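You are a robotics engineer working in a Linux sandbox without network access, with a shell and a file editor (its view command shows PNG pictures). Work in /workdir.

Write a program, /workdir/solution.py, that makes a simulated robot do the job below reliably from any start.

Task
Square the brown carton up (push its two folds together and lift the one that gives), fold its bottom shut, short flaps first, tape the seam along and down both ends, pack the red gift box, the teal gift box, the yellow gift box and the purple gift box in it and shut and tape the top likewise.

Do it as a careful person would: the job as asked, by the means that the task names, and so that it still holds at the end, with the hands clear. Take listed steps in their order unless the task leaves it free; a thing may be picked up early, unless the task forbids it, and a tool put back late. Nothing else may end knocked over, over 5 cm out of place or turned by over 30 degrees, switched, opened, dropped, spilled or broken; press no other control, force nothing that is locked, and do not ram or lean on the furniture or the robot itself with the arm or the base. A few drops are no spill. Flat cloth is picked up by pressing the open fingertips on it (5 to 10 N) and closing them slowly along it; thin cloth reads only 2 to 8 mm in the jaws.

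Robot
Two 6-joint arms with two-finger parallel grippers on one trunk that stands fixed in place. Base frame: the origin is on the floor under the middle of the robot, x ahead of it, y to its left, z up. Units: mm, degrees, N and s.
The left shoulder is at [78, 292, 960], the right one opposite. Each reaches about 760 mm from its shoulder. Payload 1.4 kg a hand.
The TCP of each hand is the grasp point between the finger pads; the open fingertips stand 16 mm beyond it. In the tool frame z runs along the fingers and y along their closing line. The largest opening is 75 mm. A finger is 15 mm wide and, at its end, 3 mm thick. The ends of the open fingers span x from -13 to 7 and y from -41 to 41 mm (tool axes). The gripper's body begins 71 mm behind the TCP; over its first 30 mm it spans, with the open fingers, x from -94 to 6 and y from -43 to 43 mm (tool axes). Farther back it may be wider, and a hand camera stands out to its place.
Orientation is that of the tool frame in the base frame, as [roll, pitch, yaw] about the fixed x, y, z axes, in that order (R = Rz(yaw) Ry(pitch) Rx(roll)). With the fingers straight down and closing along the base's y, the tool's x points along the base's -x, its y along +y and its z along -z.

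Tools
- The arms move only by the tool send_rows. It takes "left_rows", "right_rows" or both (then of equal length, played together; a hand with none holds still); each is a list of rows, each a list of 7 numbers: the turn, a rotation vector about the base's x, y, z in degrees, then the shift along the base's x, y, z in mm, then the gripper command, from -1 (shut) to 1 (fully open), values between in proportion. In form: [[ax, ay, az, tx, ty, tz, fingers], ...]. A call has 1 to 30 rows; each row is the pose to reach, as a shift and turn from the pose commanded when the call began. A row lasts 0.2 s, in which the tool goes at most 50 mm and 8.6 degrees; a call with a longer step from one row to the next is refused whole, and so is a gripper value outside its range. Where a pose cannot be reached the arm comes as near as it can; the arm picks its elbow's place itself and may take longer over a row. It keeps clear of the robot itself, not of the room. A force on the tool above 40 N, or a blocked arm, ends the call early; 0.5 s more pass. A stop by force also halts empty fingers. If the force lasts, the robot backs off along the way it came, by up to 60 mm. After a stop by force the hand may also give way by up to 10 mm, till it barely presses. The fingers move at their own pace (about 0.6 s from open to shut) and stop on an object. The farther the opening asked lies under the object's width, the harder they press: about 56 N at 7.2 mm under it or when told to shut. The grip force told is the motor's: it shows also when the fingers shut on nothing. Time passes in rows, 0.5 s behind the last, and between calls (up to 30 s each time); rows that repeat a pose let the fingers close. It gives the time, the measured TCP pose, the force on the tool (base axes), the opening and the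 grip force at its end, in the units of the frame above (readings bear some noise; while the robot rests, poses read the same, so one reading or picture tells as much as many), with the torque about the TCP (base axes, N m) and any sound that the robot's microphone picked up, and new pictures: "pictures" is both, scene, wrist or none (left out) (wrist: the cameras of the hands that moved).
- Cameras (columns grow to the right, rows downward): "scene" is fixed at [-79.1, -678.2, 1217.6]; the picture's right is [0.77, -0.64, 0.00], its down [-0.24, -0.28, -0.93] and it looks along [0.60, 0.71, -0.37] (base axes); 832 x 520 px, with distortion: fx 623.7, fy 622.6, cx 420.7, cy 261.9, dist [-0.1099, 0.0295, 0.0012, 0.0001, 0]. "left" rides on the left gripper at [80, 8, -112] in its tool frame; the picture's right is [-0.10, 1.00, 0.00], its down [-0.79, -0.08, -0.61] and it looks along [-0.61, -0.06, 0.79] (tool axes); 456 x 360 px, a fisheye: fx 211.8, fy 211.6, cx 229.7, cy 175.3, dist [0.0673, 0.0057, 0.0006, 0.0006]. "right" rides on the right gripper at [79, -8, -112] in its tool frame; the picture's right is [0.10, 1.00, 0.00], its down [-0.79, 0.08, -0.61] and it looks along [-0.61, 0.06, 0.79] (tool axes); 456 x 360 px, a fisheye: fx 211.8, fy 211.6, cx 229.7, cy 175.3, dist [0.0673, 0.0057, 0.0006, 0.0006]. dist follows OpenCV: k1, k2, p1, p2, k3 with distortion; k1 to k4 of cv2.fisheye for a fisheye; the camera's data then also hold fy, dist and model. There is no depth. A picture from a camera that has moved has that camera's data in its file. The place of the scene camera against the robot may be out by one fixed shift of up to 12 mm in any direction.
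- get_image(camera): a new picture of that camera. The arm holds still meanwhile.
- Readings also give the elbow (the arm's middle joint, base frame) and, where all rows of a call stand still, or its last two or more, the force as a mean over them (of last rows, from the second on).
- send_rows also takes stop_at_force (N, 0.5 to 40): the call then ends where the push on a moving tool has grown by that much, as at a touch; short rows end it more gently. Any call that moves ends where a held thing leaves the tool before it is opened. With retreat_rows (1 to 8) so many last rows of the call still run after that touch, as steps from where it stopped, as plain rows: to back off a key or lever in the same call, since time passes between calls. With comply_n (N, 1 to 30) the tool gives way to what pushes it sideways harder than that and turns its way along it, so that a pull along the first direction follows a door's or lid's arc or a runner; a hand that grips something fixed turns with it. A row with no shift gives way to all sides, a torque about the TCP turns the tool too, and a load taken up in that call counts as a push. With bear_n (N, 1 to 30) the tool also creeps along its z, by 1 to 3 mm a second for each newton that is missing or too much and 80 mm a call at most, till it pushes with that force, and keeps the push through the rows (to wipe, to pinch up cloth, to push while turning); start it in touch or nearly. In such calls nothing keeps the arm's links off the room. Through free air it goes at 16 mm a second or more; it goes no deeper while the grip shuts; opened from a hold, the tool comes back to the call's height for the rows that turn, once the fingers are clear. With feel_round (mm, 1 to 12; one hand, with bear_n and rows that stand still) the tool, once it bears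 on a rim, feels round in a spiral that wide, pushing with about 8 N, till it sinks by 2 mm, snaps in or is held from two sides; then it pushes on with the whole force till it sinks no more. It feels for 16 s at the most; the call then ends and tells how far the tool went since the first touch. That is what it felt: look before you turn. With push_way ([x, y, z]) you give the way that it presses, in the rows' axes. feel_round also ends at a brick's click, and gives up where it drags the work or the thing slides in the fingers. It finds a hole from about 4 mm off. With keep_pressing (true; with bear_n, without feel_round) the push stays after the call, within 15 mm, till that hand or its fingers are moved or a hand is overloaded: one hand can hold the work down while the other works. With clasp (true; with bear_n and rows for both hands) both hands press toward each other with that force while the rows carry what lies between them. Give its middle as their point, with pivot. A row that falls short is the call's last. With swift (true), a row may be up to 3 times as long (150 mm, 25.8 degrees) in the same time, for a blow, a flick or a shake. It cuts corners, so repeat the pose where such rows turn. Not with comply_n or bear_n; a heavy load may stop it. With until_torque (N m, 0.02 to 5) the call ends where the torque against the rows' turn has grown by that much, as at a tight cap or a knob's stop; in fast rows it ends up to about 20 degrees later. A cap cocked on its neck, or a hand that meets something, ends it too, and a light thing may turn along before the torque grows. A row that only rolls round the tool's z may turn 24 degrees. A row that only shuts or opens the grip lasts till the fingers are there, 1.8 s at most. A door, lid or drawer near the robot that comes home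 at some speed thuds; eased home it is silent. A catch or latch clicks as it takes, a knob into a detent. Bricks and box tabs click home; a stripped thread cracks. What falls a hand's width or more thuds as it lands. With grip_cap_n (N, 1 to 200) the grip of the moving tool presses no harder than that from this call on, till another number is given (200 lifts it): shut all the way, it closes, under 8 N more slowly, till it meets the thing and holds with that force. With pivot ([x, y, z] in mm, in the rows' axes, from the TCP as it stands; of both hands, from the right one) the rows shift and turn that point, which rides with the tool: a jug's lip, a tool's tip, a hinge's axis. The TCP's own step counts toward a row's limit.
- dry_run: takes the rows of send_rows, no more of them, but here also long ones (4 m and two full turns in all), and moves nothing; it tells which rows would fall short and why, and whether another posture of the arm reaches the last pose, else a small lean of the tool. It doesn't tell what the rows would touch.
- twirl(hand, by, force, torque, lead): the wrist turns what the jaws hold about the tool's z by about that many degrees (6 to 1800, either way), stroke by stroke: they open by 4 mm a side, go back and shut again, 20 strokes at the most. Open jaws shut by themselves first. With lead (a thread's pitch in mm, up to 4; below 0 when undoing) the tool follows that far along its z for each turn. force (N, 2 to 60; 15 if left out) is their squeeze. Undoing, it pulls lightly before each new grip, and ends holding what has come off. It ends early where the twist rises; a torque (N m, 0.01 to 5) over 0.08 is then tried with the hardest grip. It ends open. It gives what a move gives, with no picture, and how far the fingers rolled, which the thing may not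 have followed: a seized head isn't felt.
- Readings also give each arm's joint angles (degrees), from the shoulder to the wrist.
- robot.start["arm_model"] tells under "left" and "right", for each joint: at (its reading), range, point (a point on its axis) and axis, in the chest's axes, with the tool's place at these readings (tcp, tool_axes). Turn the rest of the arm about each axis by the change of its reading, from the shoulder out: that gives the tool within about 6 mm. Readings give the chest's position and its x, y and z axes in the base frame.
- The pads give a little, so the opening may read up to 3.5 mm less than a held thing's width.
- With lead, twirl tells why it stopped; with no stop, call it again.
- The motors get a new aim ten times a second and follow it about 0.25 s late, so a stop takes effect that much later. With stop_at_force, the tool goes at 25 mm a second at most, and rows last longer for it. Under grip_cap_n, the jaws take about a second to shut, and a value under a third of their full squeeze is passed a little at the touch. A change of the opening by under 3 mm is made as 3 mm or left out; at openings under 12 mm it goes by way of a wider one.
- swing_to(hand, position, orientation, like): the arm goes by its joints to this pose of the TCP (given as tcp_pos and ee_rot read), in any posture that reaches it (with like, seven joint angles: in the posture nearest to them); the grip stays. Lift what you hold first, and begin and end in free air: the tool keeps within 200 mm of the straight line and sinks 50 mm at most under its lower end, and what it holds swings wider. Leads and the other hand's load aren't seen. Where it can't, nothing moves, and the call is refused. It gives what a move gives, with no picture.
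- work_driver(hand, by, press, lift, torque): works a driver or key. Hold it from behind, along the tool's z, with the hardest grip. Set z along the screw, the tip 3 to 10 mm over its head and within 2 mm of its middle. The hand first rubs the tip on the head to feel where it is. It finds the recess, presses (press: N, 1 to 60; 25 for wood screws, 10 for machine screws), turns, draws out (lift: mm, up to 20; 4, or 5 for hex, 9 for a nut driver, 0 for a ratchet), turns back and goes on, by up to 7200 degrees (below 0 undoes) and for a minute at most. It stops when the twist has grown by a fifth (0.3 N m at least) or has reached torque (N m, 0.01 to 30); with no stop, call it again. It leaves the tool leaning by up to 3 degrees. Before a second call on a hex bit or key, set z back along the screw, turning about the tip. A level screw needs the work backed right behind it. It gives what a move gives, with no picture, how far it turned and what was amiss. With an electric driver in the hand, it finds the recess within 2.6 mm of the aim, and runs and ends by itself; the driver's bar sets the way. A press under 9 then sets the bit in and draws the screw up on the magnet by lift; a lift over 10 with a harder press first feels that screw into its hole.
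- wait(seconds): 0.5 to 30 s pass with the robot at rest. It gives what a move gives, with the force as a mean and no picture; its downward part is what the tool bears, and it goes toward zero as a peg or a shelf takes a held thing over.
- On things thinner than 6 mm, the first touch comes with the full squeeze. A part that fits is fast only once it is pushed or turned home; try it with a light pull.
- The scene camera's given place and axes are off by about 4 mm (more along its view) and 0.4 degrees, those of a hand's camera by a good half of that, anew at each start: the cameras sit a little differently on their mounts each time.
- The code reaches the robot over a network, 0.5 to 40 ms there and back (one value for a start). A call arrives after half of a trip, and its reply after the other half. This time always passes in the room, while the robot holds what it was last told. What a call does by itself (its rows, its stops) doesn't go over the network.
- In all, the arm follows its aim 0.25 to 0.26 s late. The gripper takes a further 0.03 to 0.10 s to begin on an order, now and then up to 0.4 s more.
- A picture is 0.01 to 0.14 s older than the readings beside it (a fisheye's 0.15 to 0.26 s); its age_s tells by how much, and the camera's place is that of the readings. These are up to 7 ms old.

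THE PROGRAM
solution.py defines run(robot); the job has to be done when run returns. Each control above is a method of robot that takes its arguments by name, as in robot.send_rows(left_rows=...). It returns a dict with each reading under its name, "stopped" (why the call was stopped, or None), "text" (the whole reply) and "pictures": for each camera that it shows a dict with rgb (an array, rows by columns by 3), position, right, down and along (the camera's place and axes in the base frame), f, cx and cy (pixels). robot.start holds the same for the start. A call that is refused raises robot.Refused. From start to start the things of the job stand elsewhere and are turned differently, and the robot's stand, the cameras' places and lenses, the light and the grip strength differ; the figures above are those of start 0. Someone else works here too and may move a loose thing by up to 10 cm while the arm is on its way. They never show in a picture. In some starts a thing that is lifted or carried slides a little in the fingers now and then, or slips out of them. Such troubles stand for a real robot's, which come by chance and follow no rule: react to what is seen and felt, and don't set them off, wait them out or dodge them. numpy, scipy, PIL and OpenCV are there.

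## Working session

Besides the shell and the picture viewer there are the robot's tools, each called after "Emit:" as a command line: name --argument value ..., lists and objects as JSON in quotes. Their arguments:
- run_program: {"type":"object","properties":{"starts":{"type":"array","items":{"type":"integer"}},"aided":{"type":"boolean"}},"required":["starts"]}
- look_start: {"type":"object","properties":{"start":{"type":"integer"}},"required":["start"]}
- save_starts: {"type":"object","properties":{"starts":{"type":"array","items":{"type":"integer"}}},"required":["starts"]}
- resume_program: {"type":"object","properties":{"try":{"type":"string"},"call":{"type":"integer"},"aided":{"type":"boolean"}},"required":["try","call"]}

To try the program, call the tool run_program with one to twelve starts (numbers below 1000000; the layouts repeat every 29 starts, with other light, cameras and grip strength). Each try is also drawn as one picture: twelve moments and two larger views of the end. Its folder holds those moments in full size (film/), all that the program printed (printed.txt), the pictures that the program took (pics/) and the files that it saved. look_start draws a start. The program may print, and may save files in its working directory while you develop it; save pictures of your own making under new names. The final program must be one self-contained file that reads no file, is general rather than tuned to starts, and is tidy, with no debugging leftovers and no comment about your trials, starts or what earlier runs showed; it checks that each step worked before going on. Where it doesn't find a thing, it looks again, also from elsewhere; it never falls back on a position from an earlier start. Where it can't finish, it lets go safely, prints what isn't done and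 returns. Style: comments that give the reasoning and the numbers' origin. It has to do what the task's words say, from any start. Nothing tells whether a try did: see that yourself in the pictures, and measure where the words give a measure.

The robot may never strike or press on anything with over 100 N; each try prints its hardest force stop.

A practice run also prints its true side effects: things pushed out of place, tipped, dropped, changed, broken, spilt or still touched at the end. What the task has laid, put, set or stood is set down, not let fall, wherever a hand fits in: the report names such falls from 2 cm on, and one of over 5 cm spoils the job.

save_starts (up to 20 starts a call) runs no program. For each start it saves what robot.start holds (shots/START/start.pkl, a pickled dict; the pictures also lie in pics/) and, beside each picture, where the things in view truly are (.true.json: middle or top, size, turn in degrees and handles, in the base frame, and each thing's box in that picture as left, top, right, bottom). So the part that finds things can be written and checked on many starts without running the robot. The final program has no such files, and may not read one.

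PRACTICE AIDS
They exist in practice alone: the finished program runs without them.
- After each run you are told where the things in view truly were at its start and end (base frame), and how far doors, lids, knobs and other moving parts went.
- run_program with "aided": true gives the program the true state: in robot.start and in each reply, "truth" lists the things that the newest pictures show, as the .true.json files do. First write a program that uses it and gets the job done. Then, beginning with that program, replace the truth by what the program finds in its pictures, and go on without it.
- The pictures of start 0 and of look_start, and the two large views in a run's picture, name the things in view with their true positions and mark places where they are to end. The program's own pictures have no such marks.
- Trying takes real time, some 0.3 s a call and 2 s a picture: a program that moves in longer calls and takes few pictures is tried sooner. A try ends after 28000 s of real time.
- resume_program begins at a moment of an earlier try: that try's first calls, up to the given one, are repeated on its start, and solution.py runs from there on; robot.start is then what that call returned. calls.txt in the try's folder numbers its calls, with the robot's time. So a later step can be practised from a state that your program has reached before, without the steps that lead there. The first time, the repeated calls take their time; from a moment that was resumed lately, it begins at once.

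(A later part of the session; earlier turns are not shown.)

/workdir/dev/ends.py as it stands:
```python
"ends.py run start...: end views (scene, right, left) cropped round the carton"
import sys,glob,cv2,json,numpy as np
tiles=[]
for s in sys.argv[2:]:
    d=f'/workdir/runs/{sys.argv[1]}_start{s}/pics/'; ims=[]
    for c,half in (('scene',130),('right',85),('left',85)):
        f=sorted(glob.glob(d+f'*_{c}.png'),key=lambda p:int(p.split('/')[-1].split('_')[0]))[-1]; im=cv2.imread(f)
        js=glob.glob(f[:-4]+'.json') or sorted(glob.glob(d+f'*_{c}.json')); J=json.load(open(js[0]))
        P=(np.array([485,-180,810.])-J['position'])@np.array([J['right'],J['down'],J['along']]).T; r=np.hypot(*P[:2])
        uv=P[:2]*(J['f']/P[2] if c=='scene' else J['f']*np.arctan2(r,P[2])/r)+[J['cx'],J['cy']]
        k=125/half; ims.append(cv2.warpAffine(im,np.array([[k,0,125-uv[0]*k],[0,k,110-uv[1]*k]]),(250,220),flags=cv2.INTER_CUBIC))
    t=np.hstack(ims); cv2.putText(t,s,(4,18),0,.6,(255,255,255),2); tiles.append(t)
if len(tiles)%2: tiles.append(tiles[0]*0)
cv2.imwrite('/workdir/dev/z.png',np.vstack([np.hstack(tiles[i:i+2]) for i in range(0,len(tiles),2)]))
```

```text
start 349: the program ran to its end; ended at 1218 s after 577 calls; force stops 0; side effects: none; picture: runs/116_start349/film.png
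truly, at the start (base frame, mm): red gift box middle [492.0, 91.0, 786.0], turned 94.0 degrees; brown carton inside top [473.0, -152.0, 818.0], turned -78.0 degrees; teal gift box middle [490.0, 191.0, 786.0], turned 87.0 degrees; yellow gift box middle [392.0, 89.0, 786.0], turned 89.0 degrees; purple gift box middle [390.0, 188.0, 786.0], turned 96.0 degrees; brown carton left bottom flap middle [426.0, -126.0, 748.0], turned to 0.0 degrees (shut 90.0, open 0.0); brown carton front bottom flap middle [429.0, -161.0, 742.0], turned to 0.0 degrees (shut 90.0, open 0.0); brown carton left wall middle [509.0, -108.0, 748.0], turned to 2.0 degrees (shut 90.0, open 0.0); gift board middle [441.0, 140.0, 744.0], turned 91.0 degrees; brown carton back bottom flap middle [461.0, -308.0, 751.0], turned to 0.0 degrees (shut 90.0, open 0.0); brown carton left top flap middle [592.0, -90.0, 748.0], turned to 0.0 degrees (shut 90.0, open 0.0); brown carton right bottom flap middle [473.0, -341.0, 744.0], turned to -0.0 degrees (shut 90.0, open 0.0); brown carton back wall middle [548.0, -289.0, 751.0], turned to 178.0 degrees (shut 90.0, open 0.0); brown carton right wall middle [556.0, -323.0, 744.0], turned to 2.0 degrees (shut 90.0, open 0.0); brown carton back top flap middle [635.0, -270.0, 751.0], turned to 0.0 degrees (shut 90.0, open 0.0)
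truly, at the end (base frame, mm): brown carton left top flap middle [437.0, -93.0, 839.0], turned to 90.0 degrees (shut 90.0, open 0.0); brown carton back top flap middle [445.0, -177.0, 843.0], turned to 90.2 degrees (shut 90.0, open 0.0); brown carton left wall middle [416.0, -61.0, 792.0], turned to 89.0 degrees (shut 90.0, open 0.0); brown carton back wall middle [413.0, -198.0, 792.0], turned to 91.0 degrees (shut 90.0, open 0.0); brown carton front top flap middle [509.0, -133.0, 843.0], turned to 90.3 degrees (shut 90.0, open 0.0); brown carton right top flap middle [517.0, -217.0, 839.0], turned to 90.0 degrees (shut 90.0, open 0.0); brown carton back bottom flap middle [445.0, -177.0, 742.0], turned to 90.0 degrees (shut 90.0, open 0.0); gift board middle [441.0, 140.0, 744.0], turned 91.0 degrees; brown carton right wall middle [538.0, -249.0, 792.0], turned to 89.0 degrees (shut 90.0, open 0.0)
truly, parts that move: brown carton left bottom flap turns from 90 (shut) to 0 (open) degrees: 0 at the start, 0 to 153.7 on the way, 89.7 at the end; brown carton front bottom flap turns from 90 (shut) to 0 (open) degrees: 0 at the start, -1 to 90.4 on the way, 90 at the end; brown carton left wall turns from 90 (shut) to 0 (open) degrees: 2 at the start, 2 to 135 on the way, 89 at the end; brown carton back bottom flap turns from 90 (shut) to 0 (open) degrees: 0 at the start, -12.1 to 90.4 on the way, 90 at the end; brown carton left top flap turns from 90 (shut) to 0 (open) degrees: 0 at the start, 0 to 101.9 on the way, 90 at the end; brown carton right bottom flap turns from 90 (shut) to 0 (open) degrees: -0 at the start, -1 to 146.9 on the way, 89.7 at the end; brown carton back wall turns from 90 (shut) to 0 (open) degrees: 178 at the start, 45 to 178 on the way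, 91 at the end; brown carton right wall turns from 90 (shut) to 0 (open) degrees: 2 at the start, 2 to 135 on the way, 89 at the end
open the flat carton
open the flat carton
open the flat carton
stand it on its end
square it up
fold the bottom's short flaps
fold the bottom's far flap
fold the bottom's near flap
tape the bottom
tape the bottom
tip the carton over
stand it on its bottom
pack the red gift box
pack the red gift box
pack the teal gift box
pack the teal gift box
pack the yellow gift box
pack the purple gift box
pack the purple gift box
fold the top's short flaps
fold the top's near flap
tape the top
put the tape gun back
Done.

start 350: the program ran to its end; ended at 1237 s after 592 calls; force stops 0; side effects: none; picture: runs/116_start350/film.png
truly, at the start (base frame, mm): red gift box middle [536.0, 93.0, 786.0], turned 101.0 degrees; brown carton inside top [454.0, -157.0, 818.0], turned -74.0 degrees; teal gift box middle [521.0, 191.0, 786.0], turned 94.0 degrees; yellow gift box middle [437.0, 78.0, 786.0], turned 96.0 degrees; purple gift box middle [422.0, 177.0, 786.0], turned 103.0 degrees; gift board middle [479.0, 135.0, 744.0], turned 98.0 degrees; brown carton left bottom flap middle [406.0, -135.0, 748.0], turned to 0.0 degrees (shut 90.0, open 0.0); brown carton front bottom flap middle [412.0, -170.0, 742.0], turned to 0.0 degrees (shut 90.0, open 0.0); brown carton left wall middle [487.0, -111.0, 748.0], turned to 2.0 degrees (shut 90.0, open 0.0); brown carton back bottom flap middle [454.0, -314.0, 751.0], turned to 0.0 degrees (shut 90.0, open 0.0); brown carton left top flap middle [569.0, -87.0, 748.0], turned to 0.0 degrees (shut 90.0, open 0.0); brown carton right bottom flap middle [467.0, -346.0, 744.0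], turned to -0.0 degrees (shut 90.0, open 0.0); brown carton back wall middle [539.0, -289.0, 751.0], turned to 178.0 degrees (shut 90.0, open 0.0)
truly, at the end (base frame, mm): brown carton left top flap middle [437.0, -99.0, 839.0], turned to 90.0 degrees (shut 90.0, open 0.0); brown carton back top flap middle [447.0, -181.0, 843.0], turned to 90.2 degrees (shut 90.0, open 0.0); brown carton left wall middle [415.0, -67.0, 792.0], turned to 89.9 degrees (shut 90.0, open 0.0); brown carton back wall middle [415.0, -203.0, 792.0], turned to 90.1 degrees (shut 90.0, open 0.0); brown carton front top flap middle [511.0, -138.0, 843.0], turned to 90.3 degrees (shut 90.0, open 0.0); brown carton right top flap middle [521.0, -220.0, 839.0], turned to 90.0 degrees (shut 90.0, open 0.0); brown carton back bottom flap middle [447.0, -181.0, 742.0], turned to 90.0 degrees (shut 90.0, open 0.0); gift board middle [479.0, 135.0, 744.0], turned 98.0 degrees; brown carton right wall middle [542.0, -252.0, 792.0], turned to 89.9 degrees (shut 90.0, open 0.0)
truly, parts that move: brown carton left bottom flap turns from 90 (shut) to 0 (open) degrees: 0 at the start, 0 to 152 on the way, 89.7 at the end; brown carton front bottom flap turns from 90 (shut) to 0 (open) degrees: 0 at the start, -0.7 to 90.4 on the way, 90.3 at the end; brown carton left wall turns from 90 (shut) to 0 (open) degrees: 2 at the start, 2 to 135 on the way, 89.9 at the end; brown carton back bottom flap turns from 90 (shut) to 0 (open) degrees: 0 at the start, -11.8 to 90.4 on the way, 90 at the end; brown carton left top flap turns from 90 (shut) to 0 (open) degrees: 0 at the start, 0 to 102.3 on the way, 90 at the end; brown carton right bottom flap turns from 90 (shut) to 0 (open) degrees: -0 at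 the start, -1.1 to 152.2 on the way, 89.7 at the end; brown carton back wall turns from 90 (shut) to 0 (open) degrees: 178 at the start, 45 to 178 on the way, 90.1 at the end; brown carton right wall turns from 90 (shut) to 0 (open) degrees: 2 at the start, 2 to 135 on the way, 89.9 at the end
open the flat carton
open the flat carton
stand it on its end
square it up
fold the bottom's short flaps
fold the bottom's far flap
fold the bottom's near flap
tape the bottom
tape the bottom
tip the carton over
stand it on its bottom
pack the red gift box
pack the red gift box
pack the teal gift box
pack the teal gift box
pack the yellow gift box
pack the yellow gift box
pack the purple gift box
pack the purple gift box
fold the top's short flaps
fold the top's near flap
tape the top
put the tape gun back
Done.

start 351: the program ran to its end; ended at 1271 s after 620 calls; force stops 0; side effects: none; picture: runs/116_start351/film.png
truly, at the start (base frame, mm): red gift box middle [584.0, 84.0, 786.0], turned 92.0 degrees; brown carton inside top [432.0, -123.0, 818.0], turned -106.0 degrees; teal gift box middle [586.0, 184.0, 786.0], turned 85.0 degrees; yellow gift box middle [484.0, 87.0, 786.0], turned 87.0 degrees; purple gift box middle [486.0, 186.0, 786.0], turned 94.0 degrees; brown carton front bottom flap middle [389.0, -111.0, 742.0], turned to 0.0 degrees (shut 90.0, open 0.0); brown carton left bottom flap middle [403.0, -78.0, 748.0], turned to 0.0 degrees (shut 90.0, open 0.0); brown carton back bottom flap middle [347.0, -255.0, 751.0], turned to 0.0 degrees (shut 90.0, open 0.0); brown carton right bottom flap middle [341.0, -289.0, 744.0], turned to -0.0 degrees (shut 90.0, open 0.0); brown carton left wall middle [484.0, -102.0, 748.0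], turned to 2.0 degrees (shut 90.0, open 0.0); brown carton back wall middle [432.0, -280.0, 751.0], turned to 178.0 degrees (shut 90.0, open 0.0); brown carton right wall middle [422.0, -314.0, 744.0], turned to 2.0 degrees (shut 90.0, open 0.0); gift board middle [535.0, 135.0, 744.0], turned 89.0 degrees; brown carton left top flap middle [566.0, -126.0, 748.0], turned to 0.0 degrees (shut 90.0, open 0.0); brown carton front top flap middle [560.0, -161.0, 742.0], turned to 0.0 degrees (shut 90.0, open 0.0); brown carton back top flap middle [517.0, -305.0, 751.0], turned to 0.0 degrees (shut 90.0, open 0.0)
truly, at the end (base frame, mm): brown carton left top flap middle [433.0, -90.0, 839.0], turned to 90.0 degrees (shut 90.0, open 0.0); brown carton back top flap middle [444.0, -173.0, 843.0], turned to 90.2 degrees (shut 90.0, open 0.0); brown carton left wall middle [411.0, -58.0, 792.0], turned to 89.5 degrees (shut 90.0, open 0.0); brown carton back wall middle [413.0, -195.0, 792.0], turned to 90.5 degrees (shut 90.0, open 0.0); brown carton front top flap middle [507.0, -128.0, 843.0], turned to 90.3 degrees (shut 90.0, open 0.0); brown carton right top flap middle [517.0, -211.0, 839.0], turned to 90.0 degrees (shut 90.0, open 0.0); brown carton back bottom flap middle [444.0, -173.0, 742.0], turned to 90.0 degrees (shut 90.0, open 0.0); brown carton right wall middle [539.0, -242.0, 792.0], turned to 89.5 degrees (shut 90.0, open 0.0); gift board middle [535.0, 135.0, 744.0], turned 89.0 degrees
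truly, parts that move: brown carton front bottom flap turns from 90 (shut) to 0 (open) degrees: 0 at the start, -1.5 to 90.4 on the way, 90.3 at the end; brown carton left bottom flap turns from 90 (shut) to 0 (open) degrees: 0 at the start, 0 to 153 on the way, 89.7 at the end; brown carton back bottom flap turns from 90 (shut) to 0 (open) degrees: 0 at the start, -11.1 to 90.4 on the way, 90 at the end; brown carton right bottom flap turns from 90 (shut) to 0 (open) degrees: -0 at the start, -1 to 148.5 on the way, 89.7 at the end; brown carton left wall turns from 90 (shut) to 0 (open) degrees: 2 at the start, 2 to 135 on the way, 89.5 at the end; brown carton back wall turns from 90 (shut) to 0 (open) degrees: 178 at the start, 45 to 178 on the way, 90.5 at the end; brown carton right wall turns from 90 (shut) to 0 (open) degrees: 2 at the start, 2 to 135 on the way, 89.5 at the end; brown carton left top flap turns from 90 (shut) to 0 (open) degrees: 0 at the start, 0 to 102 on the way, 90 at the end
open the flat carton
open the flat carton
stand it on its end
square it up
fold the bottom's short flaps
fold the bottom's far flap
fold the bottom's near flap
tape the bottom
tape the bottom
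tip the carton over
stand it on its bottom
pack the red gift box
pack the red gift box
pack the teal gift box
Trouble: not where it was: teal
pack the teal gift box
pack the teal gift box
pack the yellow gift box
pack the yellow gift box
pack the purple gift box
pack the purple gift box
fold the top's short flaps
fold the top's near flap
tape the top
put the tape gun back
Done.

start 352: the program ran to its end; ended at 1268 s after 616 calls; force stops 0; side effects: none; picture: runs/116_start352/film.png
truly, at the start (base frame, mm): red gift box middle [628.0, 74.0, 786.0], turned 102.0 degrees; brown carton inside top [488.0, -131.0, 818.0], turned -92.0 degrees; teal gift box middle [612.0, 173.0, 786.0], turned 95.0 degrees; yellow gift box middle [529.0, 58.0, 786.0], turned 97.0 degrees; purple gift box middle [513.0, 157.0, 786.0], turned 104.0 degrees; brown carton front bottom flap middle [444.0, -129.0, 742.0], turned to 0.0 degrees (shut 90.0, open 0.0); brown carton left bottom flap middle [450.0, -94.0, 748.0], turned to 0.0 degrees (shut 90.0, open 0.0); brown carton back bottom flap middle [438.0, -279.0, 751.0], turned to 0.0 degrees (shut 90.0, open 0.0); brown carton right bottom flap middle [440.0, -314.0, 744.0], turned to -0.0 degrees (shut 90.0, open 0.0); brown carton left wall middle [534.0, -98.0, 748.0], turned to 2.0 degrees (shut 90.0, open 0.0); gift board middle [570.0, 115.0, 744.0], turned 99.0 degrees; brown carton back wall middle [527.0, -282.0, 751.0], turned to 178.0 degrees (shut 90.0, open 0.0); brown carton right wall middle [525.0, -318.0, 744.0], turned to 2.0 degrees (shut 90.0, open 0.0); brown carton left top flap middle [619.0, -101.0, 748.0], turned to 0.0 degrees (shut 90.0, open 0.0); brown carton front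 top flap middle [622.0, -136.0, 742.0], turned to 0.0 degrees (shut 90.0, open 0.0); brown carton back top flap middle [616.0, -286.0, 751.0], turned to 0.0 degrees (shut 90.0, open 0.0)
truly, at the end (base frame, mm): brown carton middle [540.0, -109.0, 792.0], turned -55.0 degrees; brown carton left top flap middle [436.0, -93.0, 839.0], turned to 90.0 degrees (shut 90.0, open 0.0); brown carton back top flap middle [446.0, -177.0, 843.0], turned to 90.2 degrees (shut 90.0, open 0.0); brown carton left wall middle [413.0, -62.0, 792.0], turned to 89.1 degrees (shut 90.0, open 0.0); brown carton back wall middle [415.0, -199.0, 792.0], turned to 90.9 degrees (shut 90.0, open 0.0); brown carton front top flap middle [508.0, -131.0, 843.0], turned to 90.3 degrees (shut 90.0, open 0.0); brown carton right top flap middle [519.0, -215.0, 837.0], turned to 92.5 degrees (shut 90.0, open 0.0); brown carton back bottom flap middle [446.0, -177.0, 742.0], turned to 90.0 degrees (shut 90.0, open 0.0); brown carton right wall middle [541.0, -246.0, 792.0], turned to 89.1 degrees (shut 90.0, open 0.0); gift board middle [570.0, 115.0, 744.0], turned 99.0 degrees
truly, parts that move: brown carton front bottom flap turns from 90 (shut) to 0 (open) degrees: 0 at the start, -0.7 to 90.4 on the way, 90 at the end; brown carton left bottom flap turns from 90 (shut) to 0 (open) degrees: 0 at the start, 0 to 150.9 on the way, 89.7 at the end; brown carton back bottom flap turns from 90 (shut) to 0 (open) degrees: 0 at the start, -10.4 to 90.5 on the way, 90 at the end; brown carton right bottom flap turns from 90 (shut) to 0 (open) degrees: -0 at the start, -3.5 to 154 on the way, 89.8 at the end; brown carton left wall turns from 90 (shut) to 0 (open) degrees: 2 at the start, 2 to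 135 on the way, 89.1 at the end; brown carton back wall turns from 90 (shut) to 0 (open) degrees: 178 at the start, 45 to 178 on the way, 90.9 at the end; brown carton right wall turns from 90 (shut) to 0 (open) degrees: 2 at the start, 2 to 135 on the way, 89.1 at the end; brown carton left top flap turns from 90 (shut) to 0 (open) degrees: 0 at the start, 0 to 102.4 on the way, 90 at the end
open the flat carton
open the flat carton
stand it on its end
square it up
fold the bottom's short flaps
fold the bottom's far flap
fold the bottom's near flap
tape the bottom
tape the bottom
tip the carton over
stand it on its bottom
pack the red gift box
pack the red gift box
pack the red gift box
pack the teal gift box
pack the teal gift box
pack the teal gift box
pack the yellow gift box
pack the yellow gift box
pack the purple gift box
pack the purple gift box
pack the purple gift box
fold the top's short flaps
fold the top's near flap
tape the top
put the tape gun back
Done.
```

```bash
cd /workdir && cmp solution.py dev/final_v3.py && cmp solution.py runs/116_start340/solution.py && echo same && python3 dev/ends.py 116 340 341 344 345 347 348 349 350 351 352; sed -n 2410,2464p solution.py
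```

```text
same
    def pack(self, name):
        """Only the right hand reaches into the carton. A gift that it can't take as it must hold it there is first stood elsewhere."""
        arms, gift, slot = self.arms, self.eyes.places[name], SLOTS[len(self.filled)]
        path = slot_path(self.box, slot)
        packed = [Block(self.box.point(u, n, -54), self.box.axes, GIFT) for u, n, _ in self.filled.values()]
        into = gift_grips(arms["right"], path, self.beside(name) + packed, 66)
        pick = gift_grips(arms["right"], [gift_pose(gift, up) for up in (0, OVER_GIFTS)], self.beside(name))
        total = into.cost[:, None] - into.cost[0] + pick.cost + 1e6 * (gift.tipped + (into.variant[:, None] != pick.variant))
        i, j = np.unravel_index(total.argmin(), total.shape)
        if total[i, j] > 12:
            cost, *move = self.hand_over(name, SIDE, into.variant[:1])
            if min(cost, total[i, j]) > 35:  # then the left hand brings it just into the right hand's reach
                cost, *move = min((cost, *move), self.hand_over(name, ["left"], (24, 36, 48)), key=lambda o: o[0])
            if min(cost, total[i, j]) > 90:
                raise Trouble(f"the {name} gift box can't be brought to the carton")
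            if cost + 12 < total[i, j]:
                h, self.eyes.places[name], goal, grip = move
                self.pick(h, name, grip)
                return self.set_down(h, goal, grip)
        grip = into.R[i]
        self.pick("right", name, pick.R[j])
        ways = [on_gift(pose, grip) for pose in path]
        self.approach(pace=30, right=ways[0])
        arms.settle({"right": ways[0]})
        arms.go({"right": ways[1:3]}, learn=0.85)
        arms.go({"right": ways[3]}, pace=10, learn=0.6)
        arms.go({"right": ways[4]._replace(at=ways[4].at + 6 * Z)}, pace=10, learn=0.6)
        self.release("right", ways[4], 66)
        self.filled[name] = slot
        arms.go({"right": [ways[3], ways[1]]})
        top = path[4][0] + np.array([(u, n, GIFT[2]) for u, n in product(range(-24, 25, 6), repeat=2)]) @ self.box.axes.T
        clear, coloured = self.eyes.in_carton(name, top, self.box)
        if clear > 0.5 and coloured < 0.05 * clear:
            del self.filled[name]
            self.eyes.places[name] = Place(np.array([*self.box.centre[:2], TABLE]), 0)
            self.eyes.missing.add(name)


def run(robot):
    job, tries = Job(robot), Counter()
    try:
        job.box = job.eyes.survey()
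        while steps := job.to_do():
            what, how = steps[0]
            tries[what] += 1
            if tries[what] > TRIES:
                raise Trouble(f"{TRIES} tries to {what} have failed")
            print(what)
            job.attempt(how)
        print("Done.")
    except Exception as trouble:  # whatever it is, the hands must not be left pressing or holding
        print("Giving up:", trouble)
        if job.box:
            job.give_up()
        print("Not done:", "; ".join(what for what, _ in job.to_do()) if job.box else "the whole job")
```

View /workdir/dev/z.png

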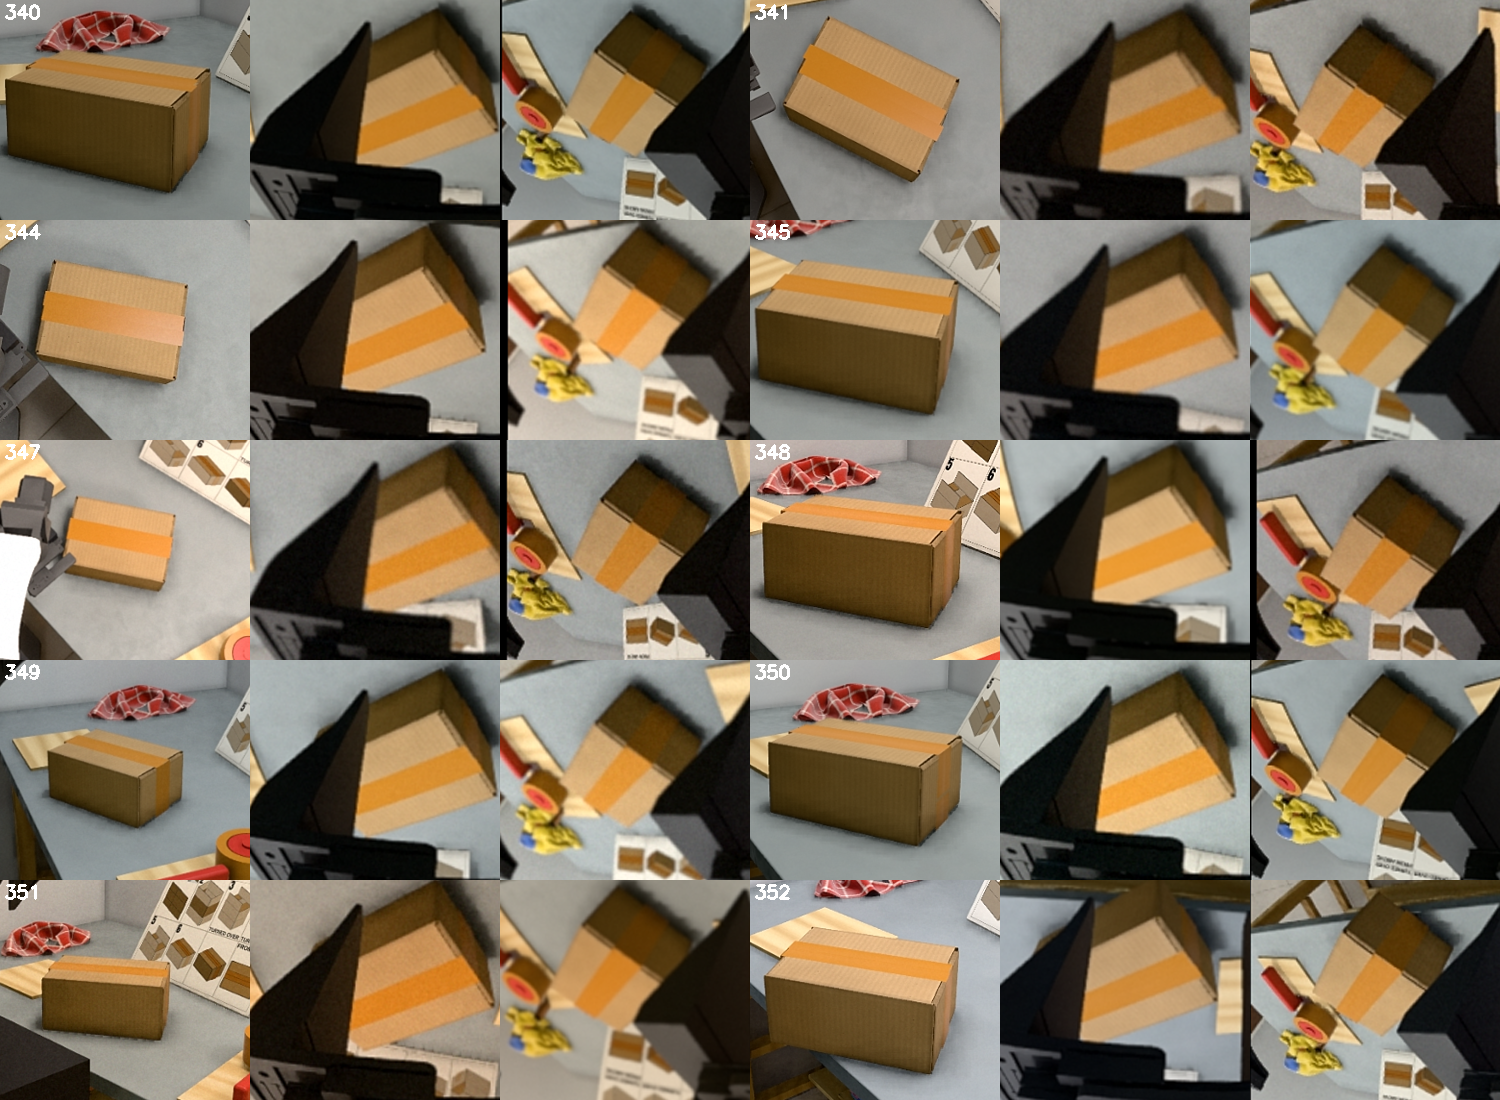

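View /workdir/runs/116_start352/film.png

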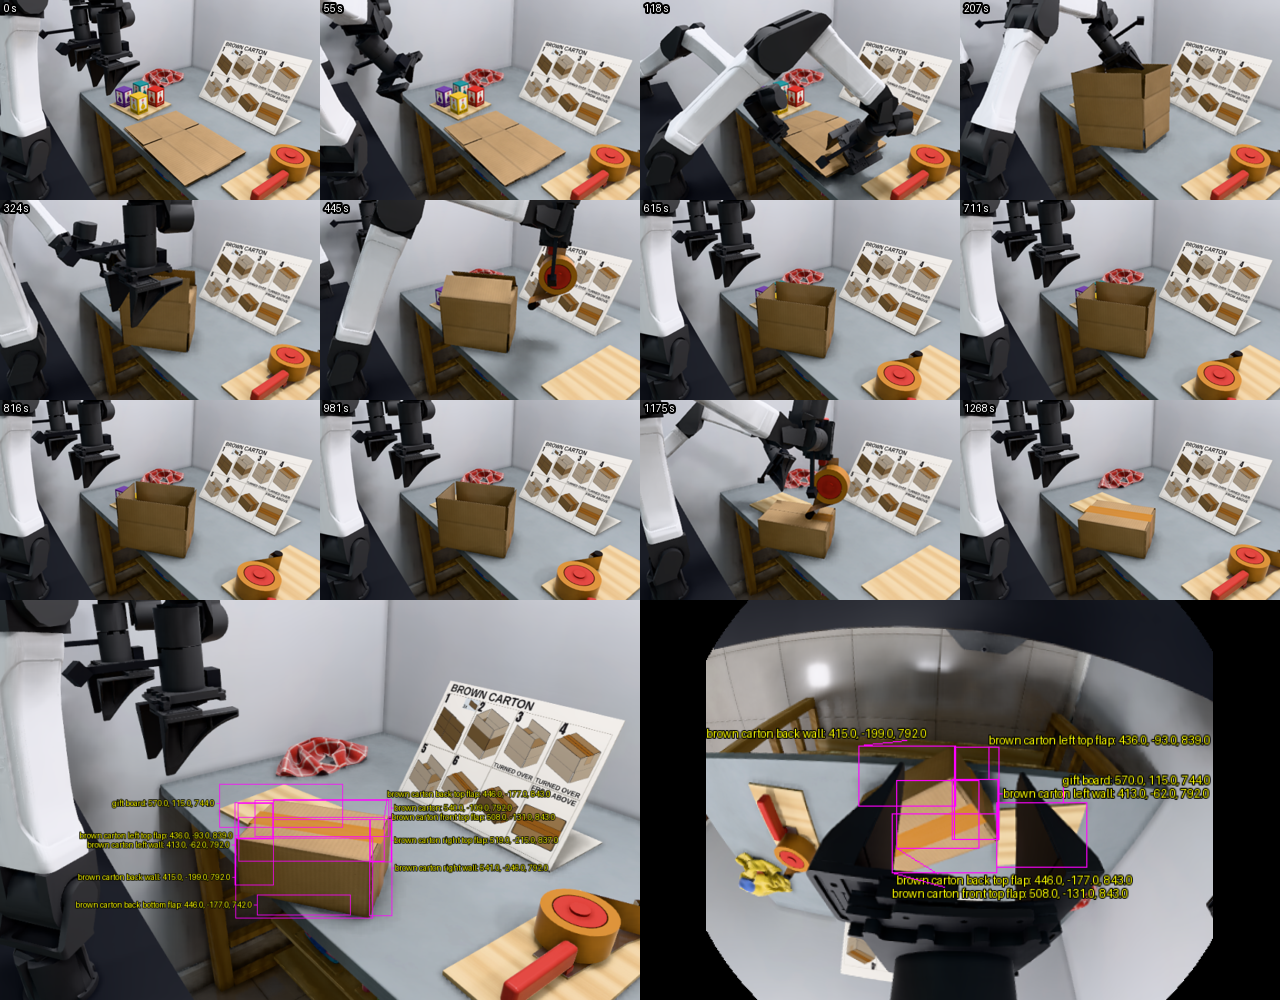

